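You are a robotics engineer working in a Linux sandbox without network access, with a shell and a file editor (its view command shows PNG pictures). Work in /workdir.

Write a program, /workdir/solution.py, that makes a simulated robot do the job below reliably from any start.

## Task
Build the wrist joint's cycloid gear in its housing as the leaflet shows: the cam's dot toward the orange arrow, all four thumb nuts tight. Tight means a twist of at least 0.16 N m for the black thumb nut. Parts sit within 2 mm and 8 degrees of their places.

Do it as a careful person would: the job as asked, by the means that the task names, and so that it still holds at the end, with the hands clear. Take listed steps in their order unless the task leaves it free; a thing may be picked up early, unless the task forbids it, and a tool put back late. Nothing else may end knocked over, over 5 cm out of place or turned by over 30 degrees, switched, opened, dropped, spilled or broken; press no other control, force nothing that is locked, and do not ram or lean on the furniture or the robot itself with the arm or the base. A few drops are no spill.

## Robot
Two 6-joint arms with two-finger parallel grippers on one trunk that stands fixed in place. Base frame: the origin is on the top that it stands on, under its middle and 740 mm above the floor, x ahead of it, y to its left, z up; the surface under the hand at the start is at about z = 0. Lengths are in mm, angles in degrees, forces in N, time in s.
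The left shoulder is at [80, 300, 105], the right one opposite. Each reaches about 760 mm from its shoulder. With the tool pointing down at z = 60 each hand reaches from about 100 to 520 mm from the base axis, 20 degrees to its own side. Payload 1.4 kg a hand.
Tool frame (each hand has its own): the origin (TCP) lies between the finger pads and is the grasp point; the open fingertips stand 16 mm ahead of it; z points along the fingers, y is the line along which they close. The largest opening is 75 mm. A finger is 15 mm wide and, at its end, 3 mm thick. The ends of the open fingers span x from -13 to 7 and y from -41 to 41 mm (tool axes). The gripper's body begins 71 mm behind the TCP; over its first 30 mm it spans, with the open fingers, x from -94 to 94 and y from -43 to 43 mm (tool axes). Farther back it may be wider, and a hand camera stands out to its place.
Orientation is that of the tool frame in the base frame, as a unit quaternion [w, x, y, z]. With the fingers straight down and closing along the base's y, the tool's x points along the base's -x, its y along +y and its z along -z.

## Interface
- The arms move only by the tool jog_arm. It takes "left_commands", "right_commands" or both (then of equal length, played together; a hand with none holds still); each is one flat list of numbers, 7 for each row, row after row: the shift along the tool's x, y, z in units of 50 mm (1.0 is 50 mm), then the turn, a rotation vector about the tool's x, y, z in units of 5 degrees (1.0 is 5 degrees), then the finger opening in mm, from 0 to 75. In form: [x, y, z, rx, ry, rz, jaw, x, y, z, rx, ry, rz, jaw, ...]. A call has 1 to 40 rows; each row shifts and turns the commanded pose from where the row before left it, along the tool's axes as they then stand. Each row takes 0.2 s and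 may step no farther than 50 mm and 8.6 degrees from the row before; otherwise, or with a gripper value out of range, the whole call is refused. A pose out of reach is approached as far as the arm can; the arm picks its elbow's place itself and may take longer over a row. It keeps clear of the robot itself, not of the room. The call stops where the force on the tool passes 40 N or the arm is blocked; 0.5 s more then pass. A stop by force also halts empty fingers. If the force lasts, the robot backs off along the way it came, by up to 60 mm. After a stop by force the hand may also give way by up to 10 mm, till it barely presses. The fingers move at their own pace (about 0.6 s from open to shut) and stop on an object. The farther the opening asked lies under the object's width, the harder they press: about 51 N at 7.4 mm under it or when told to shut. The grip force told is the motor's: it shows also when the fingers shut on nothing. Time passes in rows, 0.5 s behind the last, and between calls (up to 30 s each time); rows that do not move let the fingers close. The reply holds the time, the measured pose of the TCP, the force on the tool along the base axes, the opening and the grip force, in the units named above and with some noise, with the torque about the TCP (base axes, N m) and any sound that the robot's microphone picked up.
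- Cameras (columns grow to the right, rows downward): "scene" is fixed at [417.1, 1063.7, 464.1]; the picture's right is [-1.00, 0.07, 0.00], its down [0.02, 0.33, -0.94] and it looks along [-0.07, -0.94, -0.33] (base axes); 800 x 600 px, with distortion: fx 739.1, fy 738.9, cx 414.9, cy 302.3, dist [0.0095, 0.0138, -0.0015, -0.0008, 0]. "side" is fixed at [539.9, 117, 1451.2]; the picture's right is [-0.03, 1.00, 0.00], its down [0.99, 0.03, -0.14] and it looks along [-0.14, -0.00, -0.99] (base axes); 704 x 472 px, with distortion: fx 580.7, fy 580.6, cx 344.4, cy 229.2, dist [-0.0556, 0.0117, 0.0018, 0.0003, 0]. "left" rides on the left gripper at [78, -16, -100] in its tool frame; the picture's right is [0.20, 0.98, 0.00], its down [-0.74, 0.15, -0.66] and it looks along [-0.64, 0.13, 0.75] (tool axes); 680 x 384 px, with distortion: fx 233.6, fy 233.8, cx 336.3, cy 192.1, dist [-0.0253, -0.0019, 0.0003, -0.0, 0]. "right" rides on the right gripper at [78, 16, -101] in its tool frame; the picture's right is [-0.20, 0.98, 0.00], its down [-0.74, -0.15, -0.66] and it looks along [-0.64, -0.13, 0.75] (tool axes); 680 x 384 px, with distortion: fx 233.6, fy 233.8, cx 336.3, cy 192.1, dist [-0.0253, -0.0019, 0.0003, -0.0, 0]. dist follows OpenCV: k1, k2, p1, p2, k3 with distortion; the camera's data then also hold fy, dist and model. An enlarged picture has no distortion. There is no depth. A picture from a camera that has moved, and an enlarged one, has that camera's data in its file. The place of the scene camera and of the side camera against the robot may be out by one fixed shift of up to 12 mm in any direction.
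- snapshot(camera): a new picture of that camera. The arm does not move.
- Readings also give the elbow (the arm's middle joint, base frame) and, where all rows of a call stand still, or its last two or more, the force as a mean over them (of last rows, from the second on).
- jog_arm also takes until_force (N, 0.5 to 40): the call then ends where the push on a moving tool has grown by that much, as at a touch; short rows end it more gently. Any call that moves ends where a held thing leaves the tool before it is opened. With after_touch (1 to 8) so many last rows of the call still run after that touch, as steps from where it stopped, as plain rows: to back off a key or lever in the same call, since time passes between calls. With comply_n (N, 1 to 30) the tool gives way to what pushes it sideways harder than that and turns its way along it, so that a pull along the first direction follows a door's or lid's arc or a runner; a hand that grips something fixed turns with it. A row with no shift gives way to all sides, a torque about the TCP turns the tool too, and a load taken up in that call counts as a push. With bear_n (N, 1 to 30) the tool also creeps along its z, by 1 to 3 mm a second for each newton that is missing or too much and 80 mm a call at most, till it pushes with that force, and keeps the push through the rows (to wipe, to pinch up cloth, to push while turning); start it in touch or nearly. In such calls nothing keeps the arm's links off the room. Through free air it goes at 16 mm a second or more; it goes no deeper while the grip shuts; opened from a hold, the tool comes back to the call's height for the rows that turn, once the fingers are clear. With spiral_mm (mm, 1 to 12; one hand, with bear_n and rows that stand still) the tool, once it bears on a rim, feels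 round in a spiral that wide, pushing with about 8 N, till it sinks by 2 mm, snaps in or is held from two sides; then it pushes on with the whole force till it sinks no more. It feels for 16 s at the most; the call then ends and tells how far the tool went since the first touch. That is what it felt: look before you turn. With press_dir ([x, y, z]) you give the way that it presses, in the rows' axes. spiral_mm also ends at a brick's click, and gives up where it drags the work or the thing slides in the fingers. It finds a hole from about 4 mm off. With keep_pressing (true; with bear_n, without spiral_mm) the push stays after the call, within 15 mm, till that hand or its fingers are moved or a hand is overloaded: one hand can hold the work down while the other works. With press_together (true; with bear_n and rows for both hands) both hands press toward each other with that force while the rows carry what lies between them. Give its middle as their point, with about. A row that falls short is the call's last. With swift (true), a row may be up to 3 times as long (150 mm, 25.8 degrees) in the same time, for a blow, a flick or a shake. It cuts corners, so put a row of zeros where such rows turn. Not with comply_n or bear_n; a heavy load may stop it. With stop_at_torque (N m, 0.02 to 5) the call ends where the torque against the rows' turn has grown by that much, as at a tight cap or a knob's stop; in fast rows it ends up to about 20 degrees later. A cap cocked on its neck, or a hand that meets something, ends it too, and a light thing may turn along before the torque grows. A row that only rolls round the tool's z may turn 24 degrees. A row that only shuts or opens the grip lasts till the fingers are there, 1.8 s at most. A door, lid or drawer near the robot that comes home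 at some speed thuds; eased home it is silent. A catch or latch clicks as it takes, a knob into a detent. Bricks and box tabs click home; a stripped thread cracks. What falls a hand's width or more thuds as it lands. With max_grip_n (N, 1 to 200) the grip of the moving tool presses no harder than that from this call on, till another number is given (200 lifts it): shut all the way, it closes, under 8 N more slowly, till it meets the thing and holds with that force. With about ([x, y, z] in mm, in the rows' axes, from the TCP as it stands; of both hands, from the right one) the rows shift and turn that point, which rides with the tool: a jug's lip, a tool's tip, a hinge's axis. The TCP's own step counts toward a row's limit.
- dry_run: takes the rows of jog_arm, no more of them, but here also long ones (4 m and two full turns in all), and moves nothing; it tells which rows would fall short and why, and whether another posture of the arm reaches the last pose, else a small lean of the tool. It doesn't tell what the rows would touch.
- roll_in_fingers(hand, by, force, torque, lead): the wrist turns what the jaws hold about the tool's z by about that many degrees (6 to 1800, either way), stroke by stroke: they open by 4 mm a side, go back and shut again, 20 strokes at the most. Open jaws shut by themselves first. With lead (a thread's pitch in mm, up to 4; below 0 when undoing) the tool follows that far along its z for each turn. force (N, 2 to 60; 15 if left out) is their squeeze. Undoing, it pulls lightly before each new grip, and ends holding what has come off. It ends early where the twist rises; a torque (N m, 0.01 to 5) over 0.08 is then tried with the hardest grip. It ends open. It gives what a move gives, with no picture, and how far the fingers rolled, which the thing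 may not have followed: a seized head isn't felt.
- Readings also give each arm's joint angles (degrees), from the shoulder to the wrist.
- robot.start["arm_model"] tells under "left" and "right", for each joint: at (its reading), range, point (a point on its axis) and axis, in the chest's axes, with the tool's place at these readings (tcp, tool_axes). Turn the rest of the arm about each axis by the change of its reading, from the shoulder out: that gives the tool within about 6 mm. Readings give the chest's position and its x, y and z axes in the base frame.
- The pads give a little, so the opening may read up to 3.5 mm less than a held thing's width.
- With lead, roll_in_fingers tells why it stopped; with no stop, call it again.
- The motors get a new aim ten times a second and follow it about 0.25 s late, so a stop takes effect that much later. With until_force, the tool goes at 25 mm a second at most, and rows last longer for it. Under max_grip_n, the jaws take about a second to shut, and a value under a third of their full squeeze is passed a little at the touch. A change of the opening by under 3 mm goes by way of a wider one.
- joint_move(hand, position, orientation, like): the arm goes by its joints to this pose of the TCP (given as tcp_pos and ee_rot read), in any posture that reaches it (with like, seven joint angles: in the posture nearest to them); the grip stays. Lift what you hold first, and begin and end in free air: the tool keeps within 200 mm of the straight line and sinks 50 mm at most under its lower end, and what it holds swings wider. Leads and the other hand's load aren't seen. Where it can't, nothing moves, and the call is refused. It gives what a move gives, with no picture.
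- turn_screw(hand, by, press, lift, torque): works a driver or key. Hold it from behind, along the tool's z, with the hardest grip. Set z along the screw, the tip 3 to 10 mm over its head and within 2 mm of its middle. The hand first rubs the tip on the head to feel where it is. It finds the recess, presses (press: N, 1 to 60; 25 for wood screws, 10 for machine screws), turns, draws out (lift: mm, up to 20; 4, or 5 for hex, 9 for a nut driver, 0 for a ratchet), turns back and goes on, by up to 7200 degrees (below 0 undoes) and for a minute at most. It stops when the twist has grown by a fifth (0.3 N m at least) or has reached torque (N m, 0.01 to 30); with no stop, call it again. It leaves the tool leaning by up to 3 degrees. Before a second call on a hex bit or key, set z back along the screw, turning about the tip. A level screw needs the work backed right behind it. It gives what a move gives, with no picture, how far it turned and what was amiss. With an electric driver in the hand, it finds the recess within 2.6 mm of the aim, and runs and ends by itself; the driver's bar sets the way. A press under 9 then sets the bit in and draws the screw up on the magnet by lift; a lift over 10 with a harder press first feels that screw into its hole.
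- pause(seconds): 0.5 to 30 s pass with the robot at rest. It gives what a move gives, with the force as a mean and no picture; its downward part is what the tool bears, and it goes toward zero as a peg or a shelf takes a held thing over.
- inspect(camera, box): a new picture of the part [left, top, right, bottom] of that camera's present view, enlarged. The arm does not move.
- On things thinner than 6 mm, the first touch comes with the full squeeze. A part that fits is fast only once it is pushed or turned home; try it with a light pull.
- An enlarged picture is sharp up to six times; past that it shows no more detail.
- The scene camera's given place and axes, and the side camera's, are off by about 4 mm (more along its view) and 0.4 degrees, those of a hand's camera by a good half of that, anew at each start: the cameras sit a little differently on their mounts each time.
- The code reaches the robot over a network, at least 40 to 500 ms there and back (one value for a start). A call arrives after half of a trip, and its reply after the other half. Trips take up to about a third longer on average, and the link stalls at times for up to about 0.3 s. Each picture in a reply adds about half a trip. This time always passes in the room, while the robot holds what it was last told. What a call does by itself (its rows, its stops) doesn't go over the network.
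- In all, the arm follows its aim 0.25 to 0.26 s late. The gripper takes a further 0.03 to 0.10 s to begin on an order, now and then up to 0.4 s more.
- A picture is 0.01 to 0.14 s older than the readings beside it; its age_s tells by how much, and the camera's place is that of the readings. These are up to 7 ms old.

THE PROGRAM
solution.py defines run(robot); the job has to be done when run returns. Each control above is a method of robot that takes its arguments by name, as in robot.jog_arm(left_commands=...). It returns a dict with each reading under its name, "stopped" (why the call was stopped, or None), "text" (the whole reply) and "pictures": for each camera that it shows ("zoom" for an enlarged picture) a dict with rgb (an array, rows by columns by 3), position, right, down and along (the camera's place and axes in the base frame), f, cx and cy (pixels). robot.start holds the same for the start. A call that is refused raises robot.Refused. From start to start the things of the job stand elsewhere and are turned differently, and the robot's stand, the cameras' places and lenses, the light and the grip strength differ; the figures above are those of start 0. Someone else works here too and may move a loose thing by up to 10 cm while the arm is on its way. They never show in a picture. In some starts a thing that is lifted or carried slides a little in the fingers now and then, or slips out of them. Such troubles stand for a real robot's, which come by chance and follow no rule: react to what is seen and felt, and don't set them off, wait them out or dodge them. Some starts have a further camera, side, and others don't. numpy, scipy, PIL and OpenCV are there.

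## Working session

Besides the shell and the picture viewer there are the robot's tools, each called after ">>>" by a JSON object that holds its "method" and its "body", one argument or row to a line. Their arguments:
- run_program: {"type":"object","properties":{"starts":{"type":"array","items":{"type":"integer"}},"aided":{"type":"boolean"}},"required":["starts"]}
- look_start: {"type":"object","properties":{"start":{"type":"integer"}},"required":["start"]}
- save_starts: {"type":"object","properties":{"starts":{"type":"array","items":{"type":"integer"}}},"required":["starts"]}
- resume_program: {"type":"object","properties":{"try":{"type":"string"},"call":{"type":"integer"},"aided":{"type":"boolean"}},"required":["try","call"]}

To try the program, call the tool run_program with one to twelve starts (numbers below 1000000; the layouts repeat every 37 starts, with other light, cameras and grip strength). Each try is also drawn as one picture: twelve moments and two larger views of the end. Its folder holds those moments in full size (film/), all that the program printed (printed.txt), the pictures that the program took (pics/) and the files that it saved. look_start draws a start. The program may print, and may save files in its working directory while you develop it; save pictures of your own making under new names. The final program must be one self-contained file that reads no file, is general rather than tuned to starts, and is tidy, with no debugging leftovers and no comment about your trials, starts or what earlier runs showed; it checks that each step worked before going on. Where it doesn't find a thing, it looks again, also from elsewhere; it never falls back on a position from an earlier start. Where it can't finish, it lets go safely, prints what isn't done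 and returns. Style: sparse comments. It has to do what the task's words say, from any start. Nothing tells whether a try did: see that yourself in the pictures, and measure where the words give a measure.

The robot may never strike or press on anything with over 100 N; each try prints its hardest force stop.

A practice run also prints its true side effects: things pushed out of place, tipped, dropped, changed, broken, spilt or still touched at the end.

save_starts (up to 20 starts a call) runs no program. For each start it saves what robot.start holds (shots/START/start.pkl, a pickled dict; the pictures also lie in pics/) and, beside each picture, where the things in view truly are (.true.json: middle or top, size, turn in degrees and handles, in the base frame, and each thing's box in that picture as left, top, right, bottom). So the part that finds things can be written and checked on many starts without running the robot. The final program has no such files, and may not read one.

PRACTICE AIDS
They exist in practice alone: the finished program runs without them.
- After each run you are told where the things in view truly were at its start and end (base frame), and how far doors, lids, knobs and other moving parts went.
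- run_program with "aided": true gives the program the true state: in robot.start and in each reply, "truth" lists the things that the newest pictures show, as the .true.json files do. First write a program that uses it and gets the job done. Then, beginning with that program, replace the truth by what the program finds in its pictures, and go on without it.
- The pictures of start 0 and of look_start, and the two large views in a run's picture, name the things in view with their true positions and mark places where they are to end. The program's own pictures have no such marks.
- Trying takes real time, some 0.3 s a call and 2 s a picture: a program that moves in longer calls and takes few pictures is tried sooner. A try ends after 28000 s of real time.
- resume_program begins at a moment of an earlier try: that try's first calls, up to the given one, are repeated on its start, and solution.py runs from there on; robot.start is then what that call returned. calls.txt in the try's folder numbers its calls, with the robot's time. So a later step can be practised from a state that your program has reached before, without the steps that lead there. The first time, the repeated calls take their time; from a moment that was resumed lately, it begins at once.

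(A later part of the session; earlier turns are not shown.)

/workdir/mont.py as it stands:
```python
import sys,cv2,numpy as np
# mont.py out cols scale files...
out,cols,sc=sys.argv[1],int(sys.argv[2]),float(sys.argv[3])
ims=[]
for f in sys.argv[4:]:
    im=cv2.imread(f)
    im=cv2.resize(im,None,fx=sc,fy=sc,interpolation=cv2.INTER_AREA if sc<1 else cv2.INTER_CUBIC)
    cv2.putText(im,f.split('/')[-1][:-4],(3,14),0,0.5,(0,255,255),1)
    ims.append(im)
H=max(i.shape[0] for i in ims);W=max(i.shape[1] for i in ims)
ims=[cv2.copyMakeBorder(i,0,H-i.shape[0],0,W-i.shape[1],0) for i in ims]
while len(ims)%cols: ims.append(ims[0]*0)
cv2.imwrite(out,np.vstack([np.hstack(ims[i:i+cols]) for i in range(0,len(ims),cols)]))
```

>>> {"method": "run_program", "body": {
  "starts": [0,2,4,7,9,18,19,20,21,28,34,35]
}}

```text
start 0: the program ran to its end; ended at 23 s after 22 calls; force stops 0; side effects: none; picture: runs/007_start0/film.png
truly, at the start (base frame, mm): eccentric cam middle [398.0, 217.0, 9.0], turned 151.0 degrees; bronze roller middle [437.0, 53.0, 8.0], turned 129.0 degrees; bronze roller middle [470.0, 155.0, 8.0], turned -99.0 degrees; bronze roller middle [725.0, 194.0, 8.0], turned -50.0 degrees; bronze roller middle [533.0, 258.0, 8.0], turned -103.0 degrees; bronze roller middle [496.0, 249.0, 8.0], turned -144.0 degrees; bronze roller middle [528.0, 340.0, 8.0], turned 64.0 degrees; bronze roller middle [295.0, 211.0, 8.0], turned -171.0 degrees; bronze roller middle [572.0, 398.0, 8.0], turned -78.0 degrees; cycloid disc middle [265.0, 296.0, 12.0], turned 118.0 degrees; output flange middle [90.0, 129.0, 20.0], turned 153.0 degrees; ball bearing middle [300.0, -251.0, 5.0], turned -135.0 degrees; gear cover middle [257.0, -53.0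, 11.0], turned -133.0 degrees; black thumb nut middle [81.0, 27.0, 8.0], turned -90.0 degrees; black thumb nut middle [86.0, -72.0, 8.0], turned 84.0 degrees; black thumb nut middle [232.0, -201.0, 8.0], turned -112.0 degrees
truly, at the end (base frame, mm): eccentric cam middle [398.0, 217.0, 9.0], turned 151.0 degrees; bronze roller middle [437.0, 53.0, 8.0], turned 129.0 degrees; bronze roller middle [470.0, 155.0, 8.0], turned -99.0 degrees; bronze roller middle [725.0, 194.0, 8.0], turned -50.0 degrees; bronze roller middle [533.0, 258.0, 8.0], turned -103.0 degrees; bronze roller middle [496.0, 249.0, 8.0], turned -144.0 degrees; bronze roller middle [528.0, 340.0, 8.0], turned 64.0 degrees; bronze roller middle [295.0, 211.0, 8.0], turned -171.0 degrees; bronze roller middle [572.0, 398.0, 8.0], turned -78.0 degrees; cycloid disc middle [265.0, 296.0, 12.0], turned 118.0 degrees; output flange middle [90.0, 129.0, 20.0], turned 153.0 degrees; ball bearing middle [300.0, -251.0, 5.0], turned -135.0 degrees; gear cover middle [257.0, -53.0, 11.0], turned -133.0 degrees; black thumb nut middle [81.0, 27.0, 8.0], turned -90.0 degrees; black thumb nut middle [86.0, -72.0, 8.0], turned 84.0 degrees; black thumb nut middle [232.0, -201.0, 8.0], turned -112.0 degrees
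['stops so far: 1', 'stopped in row 5 (right hand): the arm was blocked; the commanded pose is now the measured one']

start 2: the program ran to its end; ended at 22 s after 22 calls; force stops 0; side effects: none; picture: runs/007_start2/film.png
truly, at the start (base frame, mm): eccentric cam middle [294.0, -69.0, 9.0], turned 171.0 degrees; bronze roller middle [322.0, -10.0, 8.0], turned -15.0 degrees; bronze roller middle [260.0, 78.0, 8.0], turned 89.0 degrees; bronze roller middle [388.0, 123.0, 8.0], turned -177.0 degrees; bronze roller middle [423.0, -203.0, 8.0], turned 105.0 degrees; bronze roller middle [401.0, -11.0, 8.0], turned -49.0 degrees; bronze roller middle [234.0, -109.0, 8.0], turned -25.0 degrees; bronze roller middle [386.0, 73.0, 8.0], turned 143.0 degrees; bronze roller middle [358.0, -111.0, 8.0], turned -125.0 degrees; cycloid disc middle [58.0, -128.0, 12.0], turned -4.0 degrees; output flange middle [165.0, -184.0, 20.0], turned 4.0 degrees; ball bearing middle [524.0, -463.0, 5.0], turned 157.0 degrees; gear cover middle [274.0, -397.0, 11.0], turned -156.0 degrees; black thumb nut middle [145.0, -436.0, 8.0], turned -133.0 degrees; black thumb nut middle [401.0, -376.0, 8.0], turned 166.0 degrees; black thumb nut middle [422.0, -468.0, 8.0], turned 53.0 degrees
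truly, at the end (base frame, mm): eccentric cam middle [294.0, -69.0, 9.0], turned 171.0 degrees; bronze roller middle [322.0, -10.0, 8.0], turned -15.0 degrees; bronze roller middle [260.0, 78.0, 8.0], turned 89.0 degrees; bronze roller middle [388.0, 123.0, 8.0], turned -177.0 degrees; bronze roller middle [423.0, -203.0, 8.0], turned 105.0 degrees; bronze roller middle [401.0, -11.0, 8.0], turned -49.0 degrees; bronze roller middle [234.0, -109.0, 8.0], turned -25.0 degrees; bronze roller middle [386.0, 73.0, 8.0], turned 143.0 degrees; bronze roller middle [358.0, -111.0, 8.0], turned -125.0 degrees; cycloid disc middle [58.0, -128.0, 12.0], turned -4.0 degrees; output flange middle [165.0, -184.0, 20.0], turned 4.0 degrees; ball bearing middle [524.0, -463.0, 5.0], turned 157.0 degrees; gear cover middle [274.0, -397.0, 11.0], turned -156.0 degrees; black thumb nut middle [145.0, -436.0, 8.0], turned -133.0 degrees; black thumb nut middle [401.0, -376.0, 8.0], turned 166.0 degrees; black thumb nut middle [422.0, -468.0, 8.0], turned 53.0 degrees

start 4: the program ran to its end; ended at 17 s after 22 calls; force stops 0; side effects: none; picture: runs/007_start4/film.png
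truly, at the start (base frame, mm): eccentric cam middle [378.0, 38.0, 9.0], turned -45.0 degrees; bronze roller middle [433.0, -280.0, 8.0], turned 155.0 degrees; bronze roller middle [454.0, 69.0, 8.0], turned -98.0 degrees; bronze roller middle [273.0, -306.0, 8.0], turned -94.0 degrees; bronze roller middle [539.0, 95.0, 8.0], turned 77.0 degrees; bronze roller middle [379.0, 94.0, 8.0], turned -126.0 degrees; bronze roller middle [136.0, 18.0, 8.0], turned -71.0 degrees; bronze roller middle [346.0, -1.0, 8.0], turned 82.0 degrees; bronze roller middle [408.0, -105.0, 8.0], turned 102.0 degrees; cycloid disc middle [187.0, 162.0, 12.0], turned -136.0 degrees; output flange middle [186.0, -221.0, 20.0], turned -88.0 degrees; ball bearing middle [160.0, -500.0, 5.0], turned 38.0 degrees; gear cover middle [379.0, -382.0, 11.0], turned -83.0 degrees; black thumb nut middle [255.0, -430.0, 8.0], turned 14.0 degrees; black thumb nut middle [350.0, -630.0, 8.0], turned 102.0 degrees; black thumb nut middle [612.0, -485.0, 8.0], turned -160.0 degrees
truly, at the end (base frame, mm): eccentric cam middle [378.0, 38.0, 9.0], turned -45.0 degrees; bronze roller middle [433.0, -280.0, 8.0], turned 155.0 degrees; bronze roller middle [454.0, 69.0, 8.0], turned -98.0 degrees; bronze roller middle [273.0, -306.0, 8.0], turned -94.0 degrees; bronze roller middle [539.0, 95.0, 8.0], turned 77.0 degrees; bronze roller middle [379.0, 94.0, 8.0], turned -126.0 degrees; bronze roller middle [136.0, 18.0, 8.0], turned -71.0 degrees; bronze roller middle [346.0, -1.0, 8.0], turned 82.0 degrees; bronze roller middle [408.0, -105.0, 8.0], turned 102.0 degrees; cycloid disc middle [187.0, 162.0, 12.0], turned -136.0 degrees; output flange middle [186.0, -221.0, 20.0], turned -88.0 degrees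; ball bearing middle [160.0, -500.0, 5.0], turned 38.0 degrees; gear cover middle [379.0, -382.0, 11.0], turned -83.0 degrees; black thumb nut middle [255.0, -430.0, 8.0], turned 14.0 degrees; black thumb nut middle [350.0, -630.0, 8.0], turned 102.0 degrees; black thumb nut middle [612.0, -485.0, 8.0], turned -160.0 degrees

start 7: the program ran to its end; ended at 19 s after 22 calls; force stops 0; side effects: none; picture: runs/007_start7/film.png
truly, at the start (base frame, mm): eccentric cam middle [501.0, -117.0, 9.0], turned -44.0 degrees; bronze roller middle [239.0, -84.0, 8.0], turned -95.0 degrees; bronze roller middle [196.0, -154.0, 8.0], turned -82.0 degrees; bronze roller middle [164.0, 76.0, 8.0], turned -83.0 degrees; bronze roller middle [307.0, -26.0, 8.0], turned -81.0 degrees; bronze roller middle [229.0, 231.0, 8.0], turned 169.0 degrees; bronze roller middle [289.0, 56.0, 8.0], turned -152.0 degrees; bronze roller middle [223.0, 58.0, 8.0], turned 137.0 degrees; bronze roller middle [180.0, -207.0, 8.0], turned 164.0 degrees; cycloid disc middle [73.0, -80.0, 12.0], turned 99.0 degrees; output flange middle [292.0, -223.0, 20.0], turned 34.0 degrees; ball bearing middle [451.0, -66.0, 5.0], turned -71.0 degrees; gear cover middle [535.0, -292.0, 11.0], turned -39.0 degrees; black thumb nut middle [437.0, -472.0, 8.0], turned -86.0 degrees; black thumb nut middle [602.0, -405.0, 8.0], turned -66.0 degrees; black thumb nut middle [717.0, -175.0, 8.0], turned 105.0 degrees
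truly, at the end (base frame, mm): eccentric cam middle [501.0, -117.0, 9.0], turned -44.0 degrees; bronze roller middle [239.0, -84.0, 8.0], turned -95.0 degrees; bronze roller middle [196.0, -154.0, 8.0], turned -82.0 degrees; bronze roller middle [164.0, 76.0, 8.0], turned -83.0 degrees; bronze roller middle [307.0, -26.0, 8.0], turned -81.0 degrees; bronze roller middle [229.0, 231.0, 8.0], turned 169.0 degrees; bronze roller middle [289.0, 56.0, 8.0], turned -152.0 degrees; bronze roller middle [223.0, 58.0, 8.0], turned 137.0 degrees; bronze roller middle [180.0, -207.0, 8.0], turned 164.0 degrees; cycloid disc middle [73.0, -80.0, 12.0], turned 99.0 degrees; output flange middle [292.0, -223.0, 20.0], turned 34.0 degrees; ball bearing middle [451.0, -66.0, 5.0], turned -71.0 degrees; gear cover middle [535.0, -292.0, 11.0], turned -39.0 degrees; black thumb nut middle [437.0, -472.0, 8.0], turned -86.0 degrees; black thumb nut middle [602.0, -405.0, 8.0], turned -66.0 degrees; black thumb nut middle [717.0, -175.0, 8.0], turned 105.0 degrees
['stops so far: 1', 'stopped in row 2 (left hand): the arm was blocked; the commanded pose is now the measured one']

start 9: the program ran to its end; ended at 18 s after 22 calls; force stops 0; side effects: none; picture: runs/007_start9/film.png
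truly, at the start (base frame, mm): eccentric cam middle [90.0, 170.0, 9.0], turned 171.0 degrees; bronze roller middle [257.0, -49.0, 8.0], turned -24.0 degrees; bronze roller middle [174.0, 70.0, 8.0], turned 135.0 degrees; bronze roller middle [184.0, 16.0, 8.0], turned 130.0 degrees; bronze roller middle [129.0, 209.0, 8.0], turned -47.0 degrees; bronze roller middle [379.0, -237.0, 8.0], turned 80.0 degrees; bronze roller middle [126.0, 26.0, 8.0], turned -67.0 degrees; bronze roller middle [399.0, 298.0, 8.0], turned 26.0 degrees; bronze roller middle [278.0, 111.0, 8.0], turned 136.0 degrees; cycloid disc middle [310.0, 38.0, 12.0], turned -154.0 degrees; output flange middle [737.0, -177.0, 20.0], turned -88.0 degrees; ball bearing middle [455.0, -257.0, 5.0], turned 63.0 degrees; gear cover middle [536.0, -156.0, 11.0], turned -39.0 degrees; black thumb nut middle [284.0, -143.0, 8.0], turned 49.0 degrees; black thumb nut middle [622.0, -244.0, 8.0], turned 19.0 degrees; black thumb nut middle [475.0, -34.0, 8.0], turned 68.0 degrees
truly, at the end (base frame, mm): eccentric cam middle [90.0, 170.0, 9.0], turned 171.0 degrees; bronze roller middle [257.0, -49.0, 8.0], turned -24.0 degrees; bronze roller middle [174.0, 70.0, 8.0], turned 135.0 degrees; bronze roller middle [184.0, 16.0, 8.0], turned 130.0 degrees; bronze roller middle [129.0, 209.0, 8.0], turned -47.0 degrees; bronze roller middle [379.0, -237.0, 8.0], turned 80.0 degrees; bronze roller middle [126.0, 26.0, 8.0], turned -67.0 degrees; bronze roller middle [399.0, 298.0, 8.0], turned 26.0 degrees; bronze roller middle [278.0, 111.0, 8.0], turned 136.0 degrees; cycloid disc middle [310.0, 38.0, 12.0], turned -154.0 degrees; output flange middle [737.0, -177.0, 20.0], turned -88.0 degrees; ball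 bearing middle [455.0, -257.0, 5.0], turned 63.0 degrees; gear cover middle [536.0, -156.0, 11.0], turned -39.0 degrees; black thumb nut middle [284.0, -143.0, 8.0], turned 49.0 degrees; black thumb nut middle [622.0, -244.0, 8.0], turned 19.0 degrees; black thumb nut middle [475.0, -34.0, 8.0], turned 68.0 degrees

start 18: the program ran to its end; ended at 21 s after 22 calls; force stops 0; side effects: none; picture: runs/007_start18/film.png
truly, at the start (base frame, mm): eccentric cam middle [288.0, -176.0, 9.0], turned -165.0 degrees; bronze roller middle [506.0, -46.0, 8.0], turned -115.0 degrees; bronze roller middle [171.0, 59.0, 8.0], turned 145.0 degrees; bronze roller middle [325.0, -191.0, 8.0], turned -130.0 degrees; bronze roller middle [297.0, 283.0, 8.0], turned 161.0 degrees; bronze roller middle [79.0, 136.0, 8.0], turned -154.0 degrees; bronze roller middle [140.0, 90.0, 8.0], turned 40.0 degrees; bronze roller middle [318.0, 12.0, 8.0], turned -67.0 degrees; bronze roller middle [293.0, 100.0, 8.0], turned 88.0 degrees; cycloid disc middle [240.0, -96.0, 12.0], turned 15.0 degrees; output flange middle [678.0, -270.0, 20.0], turned 168.0 degrees; ball bearing middle [337.0, -301.0, 5.0], turned -158.0 degrees; gear cover middle [507.0, -193.0, 11.0], turned 53.0 degrees; black thumb nut middle [773.0, -135.0, 8.0], turned 138.0 degrees; black thumb nut middle [485.0, -371.0, 8.0], turned -73.0 degrees; black thumb nut middle [642.0, -420.0, 8.0], turned 68.0 degrees
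truly, at the end (base frame, mm): eccentric cam middle [288.0, -176.0, 9.0], turned -165.0 degrees; bronze roller middle [506.0, -46.0, 8.0], turned -115.0 degrees; bronze roller middle [171.0, 59.0, 8.0], turned 145.0 degrees; bronze roller middle [325.0, -191.0, 8.0], turned -130.0 degrees; bronze roller middle [297.0, 283.0, 8.0], turned 161.0 degrees; bronze roller middle [79.0, 136.0, 8.0], turned -154.0 degrees; bronze roller middle [140.0, 90.0, 8.0], turned 40.0 degrees; bronze roller middle [318.0, 12.0, 8.0], turned -67.0 degrees; bronze roller middle [293.0, 100.0, 8.0], turned 88.0 degrees; cycloid disc middle [240.0, -96.0, 12.0], turned 15.0 degrees; output flange middle [678.0, -270.0, 20.0], turned 168.0 degrees; ball bearing middle [337.0, -301.0, 5.0], turned -158.0 degrees; gear cover middle [507.0, -193.0, 11.0], turned 53.0 degrees; black thumb nut middle [773.0, -135.0, 8.0], turned 138.0 degrees; black thumb nut middle [485.0, -371.0, 8.0], turned -73.0 degrees; black thumb nut middle [642.0, -420.0, 8.0], turned 68.0 degrees

start 19: the program ran to its end; ended at 19 s after 22 calls; force stops 0; side effects: none; picture: runs/007_start19/film.png
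truly, at the start (base frame, mm): eccentric cam middle [649.0, 100.0, 9.0], turned -58.0 degrees; bronze roller middle [505.0, 75.0, 8.0], turned -96.0 degrees; bronze roller middle [442.0, 178.0, 8.0], turned -169.0 degrees; bronze roller middle [216.0, 167.0, 8.0], turned 93.0 degrees; bronze roller middle [710.0, 145.0, 8.0], turned 109.0 degrees; bronze roller middle [280.0, 106.0, 8.0], turned -24.0 degrees; bronze roller middle [321.0, 131.0, 8.0], turned 152.0 degrees; bronze roller middle [614.0, 191.0, 8.0], turned 135.0 degrees; bronze roller middle [487.0, 157.0, 8.0], turned -70.0 degrees; cycloid disc middle [336.0, 294.0, 12.0], turned 124.0 degrees; output flange middle [124.0, -4.0, 20.0], turned 54.0 degrees; ball bearing middle [1.0, -168.0, 5.0], turned -136.0 degrees; gear cover middle [239.0, -124.0, 11.0], turned -35.0 degrees; black thumb nut middle [254.0, -379.0, 8.0], turned -76.0 degrees; black thumb nut middle [369.0, 164.0, 8.0], turned -170.0 degrees; black thumb nut middle [118.0, -242.0, 8.0], turned -2.0 degrees
truly, at the end (base frame, mm): eccentric cam middle [649.0, 100.0, 9.0], turned -58.0 degrees; bronze roller middle [505.0, 75.0, 8.0], turned -96.0 degrees; bronze roller middle [442.0, 178.0, 8.0], turned -169.0 degrees; bronze roller middle [216.0, 167.0, 8.0], turned 93.0 degrees; bronze roller middle [710.0, 145.0, 8.0], turned 109.0 degrees; bronze roller middle [280.0, 106.0, 8.0], turned -24.0 degrees; bronze roller middle [321.0, 131.0, 8.0], turned 152.0 degrees; bronze roller middle [614.0, 191.0, 8.0], turned 135.0 degrees; bronze roller middle [487.0, 157.0, 8.0], turned -70.0 degrees; cycloid disc middle [336.0, 294.0, 12.0], turned 124.0 degrees; output flange middle [124.0, -4.0, 20.0], turned 54.0 degrees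; ball bearing middle [1.0, -168.0, 5.0], turned -136.0 degrees; gear cover middle [239.0, -124.0, 11.0], turned -35.0 degrees; black thumb nut middle [254.0, -379.0, 8.0], turned -76.0 degrees; black thumb nut middle [369.0, 164.0, 8.0], turned -170.0 degrees; black thumb nut middle [118.0, -242.0, 8.0], turned -2.0 degrees

start 20: the program ran to its end; ended at 29 s after 22 calls; force stops 0; side effects: none; picture: runs/007_start20/film.png
truly, at the start (base frame, mm): eccentric cam middle [238.0, 346.0, 9.0], turned 59.0 degrees; bronze roller middle [358.0, 212.0, 8.0], turned 148.0 degrees; bronze roller middle [292.0, 340.0, 8.0], turned -94.0 degrees; bronze roller middle [128.0, 467.0, 8.0], turned -16.0 degrees; bronze roller middle [127.0, 235.0, 8.0], turned 96.0 degrees; bronze roller middle [81.0, 486.0, 8.0], turned 12.0 degrees; bronze roller middle [344.0, 304.0, 8.0], turned -41.0 degrees; bronze roller middle [294.0, 556.0, 8.0], turned -110.0 degrees; bronze roller middle [113.0, 427.0, 8.0], turned 79.0 degrees; cycloid disc middle [518.0, 509.0, 12.0], turned -149.0 degrees; output flange middle [180.0, 72.0, 20.0], turned 36.0 degrees; ball bearing middle [469.0, -121.0, 5.0], turned -25.0 degrees; gear cover middle [327.0, 25.0, 11.0], turned -89.0 degrees; black thumb nut middle [307.0, -99.0, 8.0], turned -108.0 degrees; black thumb nut middle [158.0, -205.0, 8.0], turned -170.0 degrees; black thumb nut middle [95.0, 68.0, 8.0], turned 26.0 degrees
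truly, at the end (base frame, mm): eccentric cam middle [238.0, 346.0, 9.0], turned 59.0 degrees; bronze roller middle [358.0, 212.0, 8.0], turned 148.0 degrees; bronze roller middle [292.0, 340.0, 8.0], turned -94.0 degrees; bronze roller middle [128.0, 467.0, 8.0], turned -16.0 degrees; bronze roller middle [127.0, 235.0, 8.0], turned 96.0 degrees; bronze roller middle [81.0, 486.0, 8.0], turned 12.0 degrees; bronze roller middle [344.0, 304.0, 8.0], turned -41.0 degrees; bronze roller middle [294.0, 556.0, 8.0], turned -110.0 degrees; bronze roller middle [113.0, 427.0, 8.0], turned 79.0 degrees; cycloid disc middle [518.0, 509.0, 12.0], turned -149.0 degrees; output flange middle [180.0, 72.0, 20.0], turned 36.0 degrees; ball bearing middle [469.0, -121.0, 5.0], turned -25.0 degrees; gear cover middle [327.0, 25.0, 11.0], turned -89.0 degrees; black thumb nut middle [307.0, -99.0, 8.0], turned -108.0 degrees; black thumb nut middle [158.0, -205.0, 8.0], turned -170.0 degrees; black thumb nut middle [95.0, 68.0, 8.0], turned 26.0 degrees

start 21: the program ran to its end; ended at 17 s after 22 calls; force stops 0; side effects: none; picture: runs/007_start21/film.png
truly, at the start (base frame, mm): eccentric cam middle [261.0, 206.0, 9.0], turned -118.0 degrees; bronze roller middle [347.0, 5.0, 8.0], turned 57.0 degrees; bronze roller middle [273.0, 74.0, 8.0], turned 91.0 degrees; bronze roller middle [321.0, -37.0, 8.0], turned -69.0 degrees; bronze roller middle [265.0, -174.0, 8.0], turned 123.0 degrees; bronze roller middle [93.0, -29.0, 8.0], turned 72.0 degrees; bronze roller middle [498.0, -128.0, 8.0], turned 153.0 degrees; bronze roller middle [159.0, -3.0, 8.0], turned -102.0 degrees; bronze roller middle [309.0, 107.0, 8.0], turned -124.0 degrees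; cycloid disc middle [238.0, -91.0, 12.0], turned 120.0 degrees; output flange middle [518.0, -547.0, 20.0], turned -132.0 degrees; ball bearing middle [458.0, -226.0, 5.0], turned -135.0 degrees; gear cover middle [541.0, -286.0, 11.0], turned -43.0 degrees; black thumb nut middle [770.0, -265.0, 8.0], turned 80.0 degrees; black thumb nut middle [577.0, -448.0, 8.0], turned 158.0 degrees; black thumb nut middle [451.0, -440.0, 8.0], turned -151.0 degrees
truly, at the end (base frame, mm): eccentric cam middle [261.0, 206.0, 9.0], turned -118.0 degrees; bronze roller middle [347.0, 5.0, 8.0], turned 57.0 degrees; bronze roller middle [273.0, 74.0, 8.0], turned 91.0 degrees; bronze roller middle [321.0, -37.0, 8.0], turned -69.0 degrees; bronze roller middle [265.0, -174.0, 8.0], turned 123.0 degrees; bronze roller middle [93.0, -29.0, 8.0], turned 72.0 degrees; bronze roller middle [498.0, -128.0, 8.0], turned 153.0 degrees; bronze roller middle [159.0, -3.0, 8.0], turned -102.0 degrees; bronze roller middle [309.0, 107.0, 8.0], turned -124.0 degrees; cycloid disc middle [238.0, -91.0, 12.0], turned 120.0 degrees; output flange middle [518.0, -547.0, 20.0], turned -132.0 degrees; ball bearing middle [458.0, -226.0, 5.0], turned -135.0 degrees; gear cover middle [541.0, -286.0, 11.0], turned -43.0 degrees; black thumb nut middle [770.0, -265.0, 8.0], turned 80.0 degrees; black thumb nut middle [577.0, -448.0, 8.0], turned 158.0 degrees; black thumb nut middle [451.0, -440.0, 8.0], turned -151.0 degrees
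['stops so far: 1', 'stopped in row 3 (left hand): the arm was blocked; the commanded pose is now the measured one']

start 28: the program ran to its end; ended at 29 s after 22 calls; force stops 0; side effects: none; picture: runs/007_start28/film.png
truly, at the start (base frame, mm): eccentric cam middle [160.0, 185.0, 9.0], turned -28.0 degrees; bronze roller middle [204.0, 58.0, 8.0], turned -157.0 degrees; bronze roller middle [294.0, 102.0, 8.0], turned 149.0 degrees; bronze roller middle [87.0, -10.0, 8.0], turned 4.0 degrees; bronze roller middle [340.0, 273.0, 8.0], turned -106.0 degrees; bronze roller middle [303.0, 54.0, 8.0], turned 47.0 degrees; bronze roller middle [292.0, 146.0, 8.0], turned -41.0 degrees; bronze roller middle [403.0, 58.0, 8.0], turned 79.0 degrees; bronze roller middle [256.0, 71.0, 8.0], turned -81.0 degrees; cycloid disc middle [232.0, -88.0, 12.0], turned -156.0 degrees; output flange middle [408.0, -255.0, 20.0], turned -63.0 degrees; ball bearing middle [769.0, -174.0, 5.0], turned 75.0 degrees; gear cover middle [534.0, -154.0, 11.0], turned 134.0 degrees; black thumb nut middle [491.0, -447.0, 8.0], turned 54.0 degrees; black thumb nut middle [492.0, -23.0, 8.0], turned -97.0 degrees; black thumb nut middle [485.0, -282.0, 8.0], turned -177.0 degrees
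truly, at the end (base frame, mm): eccentric cam middle [160.0, 185.0, 9.0], turned -28.0 degrees; bronze roller middle [204.0, 58.0, 8.0], turned -157.0 degrees; bronze roller middle [294.0, 102.0, 8.0], turned 149.0 degrees; bronze roller middle [87.0, -10.0, 8.0], turned 4.0 degrees; bronze roller middle [340.0, 273.0, 8.0], turned -106.0 degrees; bronze roller middle [303.0, 54.0, 8.0], turned 47.0 degrees; bronze roller middle [292.0, 146.0, 8.0], turned -41.0 degrees; bronze roller middle [403.0, 58.0, 8.0], turned 79.0 degrees; bronze roller middle [256.0, 71.0, 8.0], turned -81.0 degrees; cycloid disc middle [232.0, -88.0, 12.0], turned -156.0 degrees; output flange middle [408.0, -255.0, 20.0], turned -63.0 degrees; ball bearing middle [769.0, -174.0, 5.0], turned 75.0 degrees; gear cover middle [534.0, -154.0, 11.0], turned 134.0 degrees; black thumb nut middle [491.0, -447.0, 8.0], turned 54.0 degrees; black thumb nut middle [492.0, -23.0, 8.0], turned -97.0 degrees; black thumb nut middle [485.0, -282.0, 8.0], turned -177.0 degrees

start 34: the program ran to its end; ended at 19 s after 22 calls; force stops 0; side effects: none; picture: runs/007_start34/film.png
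truly, at the start (base frame, mm): eccentric cam middle [419.0, 305.0, 9.0], turned 168.0 degrees; bronze roller middle [439.0, 134.0, 8.0], turned -86.0 degrees; bronze roller middle [458.0, 168.0, 8.0], turned -78.0 degrees; bronze roller middle [292.0, 267.0, 8.0], turned 134.0 degrees; bronze roller middle [301.0, 146.0, 8.0], turned 29.0 degrees; bronze roller middle [247.0, 210.0, 8.0], turned 76.0 degrees; bronze roller middle [591.0, 270.0, 8.0], turned 138.0 degrees; bronze roller middle [413.0, 178.0, 8.0], turned -89.0 degrees; bronze roller middle [478.0, 39.0, 8.0], turned -67.0 degrees; cycloid disc middle [728.0, 70.0, 12.0], turned 48.0 degrees; output flange middle [251.0, 84.0, 20.0], turned 46.0 degrees; ball bearing middle [8.0, -111.0, 5.0], turned 78.0 degrees; gear cover middle [299.0, -86.0, 11.0], turned -133.0 degrees; black thumb nut middle [171.0, -170.0, 8.0], turned 11.0 degrees; black thumb nut middle [136.0, 93.0, 8.0], turned 175.0 degrees; black thumb nut middle [154.0, -32.0, 8.0], turned -46.0 degrees
truly, at the end (base frame, mm): eccentric cam middle [419.0, 305.0, 9.0], turned 168.0 degrees; bronze roller middle [439.0, 134.0, 8.0], turned -86.0 degrees; bronze roller middle [458.0, 168.0, 8.0], turned -78.0 degrees; bronze roller middle [292.0, 267.0, 8.0], turned 134.0 degrees; bronze roller middle [301.0, 146.0, 8.0], turned 29.0 degrees; bronze roller middle [247.0, 210.0, 8.0], turned 76.0 degrees; bronze roller middle [591.0, 270.0, 8.0], turned 138.0 degrees; bronze roller middle [413.0, 178.0, 8.0], turned -89.0 degrees; bronze roller middle [478.0, 39.0, 8.0], turned -67.0 degrees; cycloid disc middle [728.0, 70.0, 12.0], turned 48.0 degrees; output flange middle [251.0, 84.0, 20.0], turned 46.0 degrees; ball bearing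 middle [8.0, -111.0, 5.0], turned 78.0 degrees; gear cover middle [299.0, -86.0, 11.0], turned -133.0 degrees; black thumb nut middle [171.0, -170.0, 8.0], turned 11.0 degrees; black thumb nut middle [136.0, 93.0, 8.0], turned 175.0 degrees; black thumb nut middle [154.0, -32.0, 8.0], turned -46.0 degrees

start 35: the program ran to its end; ended at 19 s after 22 calls; force stops 0; side effects: none; picture: runs/007_start35/film.png
truly, at the start (base frame, mm): eccentric cam middle [144.0, -187.0, 9.0], turned 22.0 degrees; bronze roller middle [431.0, 131.0, 8.0], turned 179.0 degrees; bronze roller middle [418.0, 57.0, 8.0], turned -154.0 degrees; bronze roller middle [460.0, 31.0, 8.0], turned -151.0 degrees; bronze roller middle [347.0, -35.0, 8.0], turned -98.0 degrees; bronze roller middle [216.0, -209.0, 8.0], turned 105.0 degrees; bronze roller middle [338.0, 17.0, 8.0], turned 45.0 degrees; bronze roller middle [62.0, -75.0, 8.0], turned -122.0 degrees; bronze roller middle [179.0, -142.0, 8.0], turned -34.0 degrees; cycloid disc middle [315.0, 169.0, 12.0], turned -122.0 degrees; output flange middle [168.0, -522.0, 20.0], turned -140.0 degrees; ball bearing middle [409.0, -278.0, 5.0], turned -154.0 degrees; gear cover middle [385.0, -385.0, 11.0], turned -87.0 degrees; black thumb nut middle [191.0, -296.0, 8.0], turned 118.0 degrees; black thumb nut middle [597.0, -522.0, 8.0], turned 123.0 degrees; black thumb nut middle [156.0, -399.0, 8.0], turned -137.0 degrees
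truly, at the end (base frame, mm): eccentric cam middle [144.0, -187.0, 9.0], turned 22.0 degrees; bronze roller middle [431.0, 131.0, 8.0], turned 179.0 degrees; bronze roller middle [418.0, 57.0, 8.0], turned -154.0 degrees; bronze roller middle [460.0, 31.0, 8.0], turned -151.0 degrees; bronze roller middle [347.0, -35.0, 8.0], turned -98.0 degrees; bronze roller middle [216.0, -209.0, 8.0], turned 105.0 degrees; bronze roller middle [338.0, 17.0, 8.0], turned 45.0 degrees; bronze roller middle [62.0, -75.0, 8.0], turned -122.0 degrees; bronze roller middle [179.0, -142.0, 8.0], turned -34.0 degrees; cycloid disc middle [315.0, 169.0, 12.0], turned -122.0 degrees; output flange middle [168.0, -522.0, 20.0], turned -140.0 degrees; ball bearing middle [409.0, -278.0, 5.0], turned -154.0 degrees; gear cover middle [385.0, -385.0, 11.0], turned -87.0 degrees; black thumb nut middle [191.0, -296.0, 8.0], turned 118.0 degrees; black thumb nut middle [597.0, -522.0, 8.0], turned 123.0 degrees; black thumb nut middle [156.0, -399.0, 8.0], turned -137.0 degrees
```

```bash
cd /workdir; python3 mont.py v/a.png 4 0.72 $(ls runs/007_start18/pics/*_left.png | tail -7) $(ls runs/007_start18/pics/*_right.png | tail -7)
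```

```text
(no output)
```

```bash
cd /workdir; ls; wc -l src/*.py *.py
```

```text
Hs.pkl
calib.pkl
e1.py
e2.py
e3.py
e4.py
geo1.py
geo2.py
geo3.py
geo4.py
lay.py
mont.py
montage.py
pics
runs
shots
solution.py
src
start0
t1.py
t2.py
t3.py
v
   67 src/base.py
   44 src/exp.py
   22 e1.py
   33 e2.py
   19 e3.py
   20 e4.py
  108 geo1.py
   29 geo2.py
   30 geo3.py
   27 geo4.py
   30 lay.py
   13 mont.py
   14 montage.py
  131 solution.py
   24 t1.py
   15 t2.py
   16 t3.py
  642 total
```

```bash
cd /workdir; cat src/base.py src/exp.py e4.py
```

```text
import numpy as np, cv2, pickle, json, time
from scipy.spatial.transform import Rotation as Rot
from scipy.optimize import least_squares
D=np.pi/180
def rv(v): return cv2.Rodrigues(np.asarray(v,float))[0]
def logr(R): return Rot.from_matrix(R).as_rotvec()
def rx(a): c,s=np.cos(a),np.sin(a); return np.array([[1,0,0],[0,c,-s],[0,s,c]])
def ry(a): c,s=np.cos(a),np.sin(a); return np.array([[c,0,s],[0,1,0],[-s,0,c]])
def rz(a): c,s=np.cos(a),np.sin(a); return np.array([[c,-s,0],[s,c,0],[0,0,1]])
def pose(R=np.eye(3),p=(0,0,0)):
    T=np.eye(4); T[:3,:3]=R; T[:3,3]=p; return T
def inv(T): return pose(T[:3,:3].T,-T[:3,:3].T@T[:3,3])
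def apply(T,P): return np.asarray(P,float)@T[:3,:3].T+T[:3,3]
def qmat(q): return Rot.from_quat([q[1],q[2],q[3],q[0]]).as_matrix()
def matq(R): x,y,z,w=Rot.from_matrix(R).as_quat(); return [float(w),float(x),float(y),float(z)]
SIDE={'left':1,'right':-1}
def joints(r,h):
    a=np.array(r[h+'_joint angles'],float); s=SIDE[h]
    return np.array([-s*a[0],a[1],a[3],a[4],-s*(a[5]-90),-s*a[6]])*D
def frames(q,h):
    T=pose(rz(q[0]),(60,300*SIDE[h],0)); F=[T]
    for M in (pose(ry(q[1]),(20,0,105)),pose(ry(q[2]),(0,0,264)),pose(ry(q[3]),(-60,0,245)),pose(rx(q[4]),(0,0,74)),pose(rz(q[5]),(0,0,35.3)),pose(p=(44,0,131))):
        T=T@M; F.append(T)
    return F
def fk(q,h): return frames(q,h)[-1]
def read_pose(r,h): return pose(qmat(r[h+'_ee_rot']),r[h+'_tcp_pos'])
class Cam:
    def __init__(s,p):
        R=np.array([p['right'],p['down'],p['along']],float).T
        u,_,v=np.linalg.svd(R); s.T=pose(u@v,p['position'])
        s.K=np.array([[p['f'],0,p['cx']],[0,p.get('fy',p['f']),p['cy']],[0,0,1.]])
        s.dist=np.array(p.get('dist',np.zeros(5)),float); s.rgb=p.get('rgb')
    def pix(s,C):
        C=np.asarray(C,float); x=C[...,0]/C[...,2]; y=C[...,1]/C[...,2]
        k1,k2,p1,p2,_=s.dist; r=x*x+y*y; g=1+k1*r+k2*r*r
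        x,y=x*g+2*p1*x*y+p2*(r+2*x*x),y*g+p1*(r+2*y*y)+2*p2*x*y
        return np.stack([x*s.K[0,0]+s.K[0,2],y*s.K[1,1]+s.K[1,2]],-1)
    def proj(s,P,T=None): return s.pix(apply(inv(s.T if T is None else T),P))
    def rays(s,uv):
        uv=np.asarray(uv,float).reshape(-1,1,2)
        n=cv2.undistortPointsIter(uv,s.K,s.dist,None,None,(3,20,1e-8)).reshape(-1,2)
        return np.c_[n,np.ones(len(n))]
    def plane(s,uv,z=0,T=None):
        T=s.T if T is None else T
        d=s.rays(uv)@T[:3,:3].T
        return T[:3,3]+d*((z-T[2,3])/d[:,2])[:,None]
def loadpic(base):
    p=json.load(open(base+'.json')); p['rgb']=cv2.imread(base+'.png')[:,:,::-1].copy(); return Cam(p)
LIM={'left':np.array([[-173,148],[-88,118],[2,175],[-88,88],[-88,88],[-118,118]])*D,
     'right':np.array([[-148,173],[-88,118],[2,175],[-88,88],[-88,88],[-118,118]])*D}
def ik(T,h):
    R=T[:3,:3]; W=T[:3,3]-166.3*R[:,2]-44*R[:,0]-[60,300*SIDE[h],105]
    q1=np.arctan2(W[1],W[0]); M=rz(-q1)@R; z=M[:,2]
    q5=np.arcsin(np.clip(-z[1],-1,1)); p=np.arctan2(z[0],z[2])%(2*np.pi)
    N=(ry(p)@rx(q5)).T@M; q6=np.arctan2(N[1,0],N[0,0])
    u=np.hypot(W[0],W[1])-20-74*np.sin(p); v=W[2]-74*np.cos(p)
    a,b=264.,np.hypot(245,60); c=(u*u+v*v-a*a-b*b)/(2*a*b)
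    if abs(c)>1: return None
    e=np.arccos(c); q2=np.arctan2(u,v)-np.arctan2(b*np.sin(e),a+b*np.cos(e)); q3=e+np.arctan2(60,245)
    return np.array([q1,q2,q3,p-q2-q3,q5,q6])
def margin(T,h):
    q=ik(T,h)
    return -99 if q is None else min((q-LIM[h][:,0]).min(),(LIM[h][:,1]-q).min())/D
DOWN=np.diag([-1.,1,-1])
def tool(p,heading,pitch=0):
    return pose(rz(heading*D)@ry(-pitch*D)@DOWN,p)
def azim(p,h): return np.arctan2(p[1]-300*SIDE[h],p[0]-60)/D
class Arm:
    def __init__(s,robot,h):
        s.robot=robot; s.h=h; s.r=robot.start; s.cmd=read_pose(s.r,h); s.jaw=75; s.n=0; s.log=[]
    def rows(s,T,step=30,ang=6,n=None):
        E=inv(s.cmd)@T; w=logr(E[:3,:3])
        n=n or int(max(1,np.ceil(np.linalg.norm(E[:3,3])/step),np.ceil(np.linalg.norm(w)/D/ang)))
        out=[]
        for i in range(n):
            out+=list(rv(w*i/n).T@E[:3,3]/n/50)+list(w/n/D/5)+[s.jaw]
        s.cmd=T
        return [float(x) for x in out]
    def jog(s,rows,**k):
        s.r=s.robot.jog_arm(**{s.h+'_commands':rows},**k)
        s.log.append(('jog',s.cmd.copy(),{a:b for a,b in s.r.items() if a!='pictures'}))
        for l in s.r['text'].split('\n'):
            if l.split(':')[0].replace('left_','').replace('right_','') not in ('time','tcp_pos','ee_rot','force','torque','grip_width','gripper_force','joint angles','elbow','chest position','chest axes','mean force') and 'joints allow' not in l: print('   !',l)
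        return s.r
    def go(s,T,still=0,**k):
        return s.jog(s.rows(T,**k)+[0,0,0,0,0,0,s.jaw]*still)
    def report(s,tag=''):
        T=read_pose(s.r,s.h)
        print(tag,'t',s.r['time'],'dp',T[:3,3]-s.cmd[:3,3],'dq',(joints(s.r,s.h)-ik(s.cmd,s.h))/D,'F',s.r[s.h+'_force'],s.r[s.h+'_torque'],s.r[s.h+'_grip_width'])
    def snap(s):
        r=s.robot.snapshot(camera=s.h); s.log.append(('snap',{k:v for k,v in r['pictures'][s.h].items() if k!='rgb'},r.get('truth'))); return Cam(r['pictures'][s.h])
    def zoom(s,box,cam=None):
        r=s.robot.inspect(camera=cam or s.h,box=[int(b) for b in box]); s.log.append(('zoom',{k:v for k,v in r['pictures']['zoom'].items() if k!='rgb'},r.get('truth'))); return Cam(r['pictures']['zoom'])
np.set_printoptions(precision=2,suppress=True,linewidth=200)
def jgo(A,T,still=0):
    q0=ik(A.cmd,A.h); q1=ik(T,A.h)
    n=1
    while True:
        P=[fk(q0+(q1-q0)*i/n,A.h) for i in range(n+1)]
        if all(np.linalg.norm(a[:3,3]-b[:3,3])<40 and np.linalg.norm(logr(a[:3,:3].T@b[:3,:3]))<8*D for a,b in zip(P,P[1:])): break
        n+=1
    rows=[]
    for p in P[1:]: rows+=A.rows(p,n=1)
    rows+=[0,0,0,0,0,0,A.jaw]*still
    for i in range(0,len(rows),280): A.jog(rows[i:i+280])
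def tilted(p,h,hd,pitch,side=0):
    az=azim(p,h); T=tool(p,az+hd,0); T[:3,:3]=rv(rz(az*D)@[side*D,-pitch*D,0])@T[:3,:3]; return T
def zoomat(A,c,P,r):
    uv=c.proj(P); w=max(57,c.K[0,0]*r/np.linalg.norm(c.T[:3,3]-P)*680/384); hh=w*384/680
    u=np.clip(uv[0],w,680-w); v=np.clip(uv[1],hh,384-hh)
    return A.zoom([u-w,v-hh,u+w,v+hh])
def both(robot,arms,qs):
    paths=[]
    n=1
    while True:
        paths=[[fk(ik(A.cmd,A.h)+(q-ik(A.cmd,A.h))*i/n,A.h) for i in range(n+1)] for A,q in zip(arms,qs)]
        if all(np.linalg.norm(a[:3,3]-b[:3,3])<45 and np.linalg.norm(logr(a[:3,:3].T@b[:3,:3]))<8.4*D for P in paths for a,b in zip(P,P[1:])): break
        n+=1
    k={A.h+'_commands':sum((A.rows(p,n=1) for p in P[1:]),[])+[0,0,0,0,0,0,75] for A,P in zip(arms,paths)}
    r=robot.jog_arm(**k)
    if r['stopped'] or 'out of reach' in r['text']: print([l for l in r['text'].split('\n') if 'reach' in l or 'stop' in l])
    return r
def run(robot):
    arms=[Arm(robot,h) for h in SIDE]; out=[]
    hi=[-15,92,83,0,0]; lo=[-22,117,85,0,0]
    both(robot,arms,[np.array([0]+hi)*D]*2)
    for a,q in ((-60,hi),(-22,hi),(22,hi),(60,hi),(58,lo),(0,lo),(-58,lo)):
        r=both(robot,arms,[np.array([a]+q)*D]*2)
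        for h in SIDE:
            out.append((h,{k:v for k,v in r.items() if k!='pictures'},robot.snapshot(camera=h)['pictures'][h]))
    pickle.dump(out,open('survey.pkl','wb'))
```

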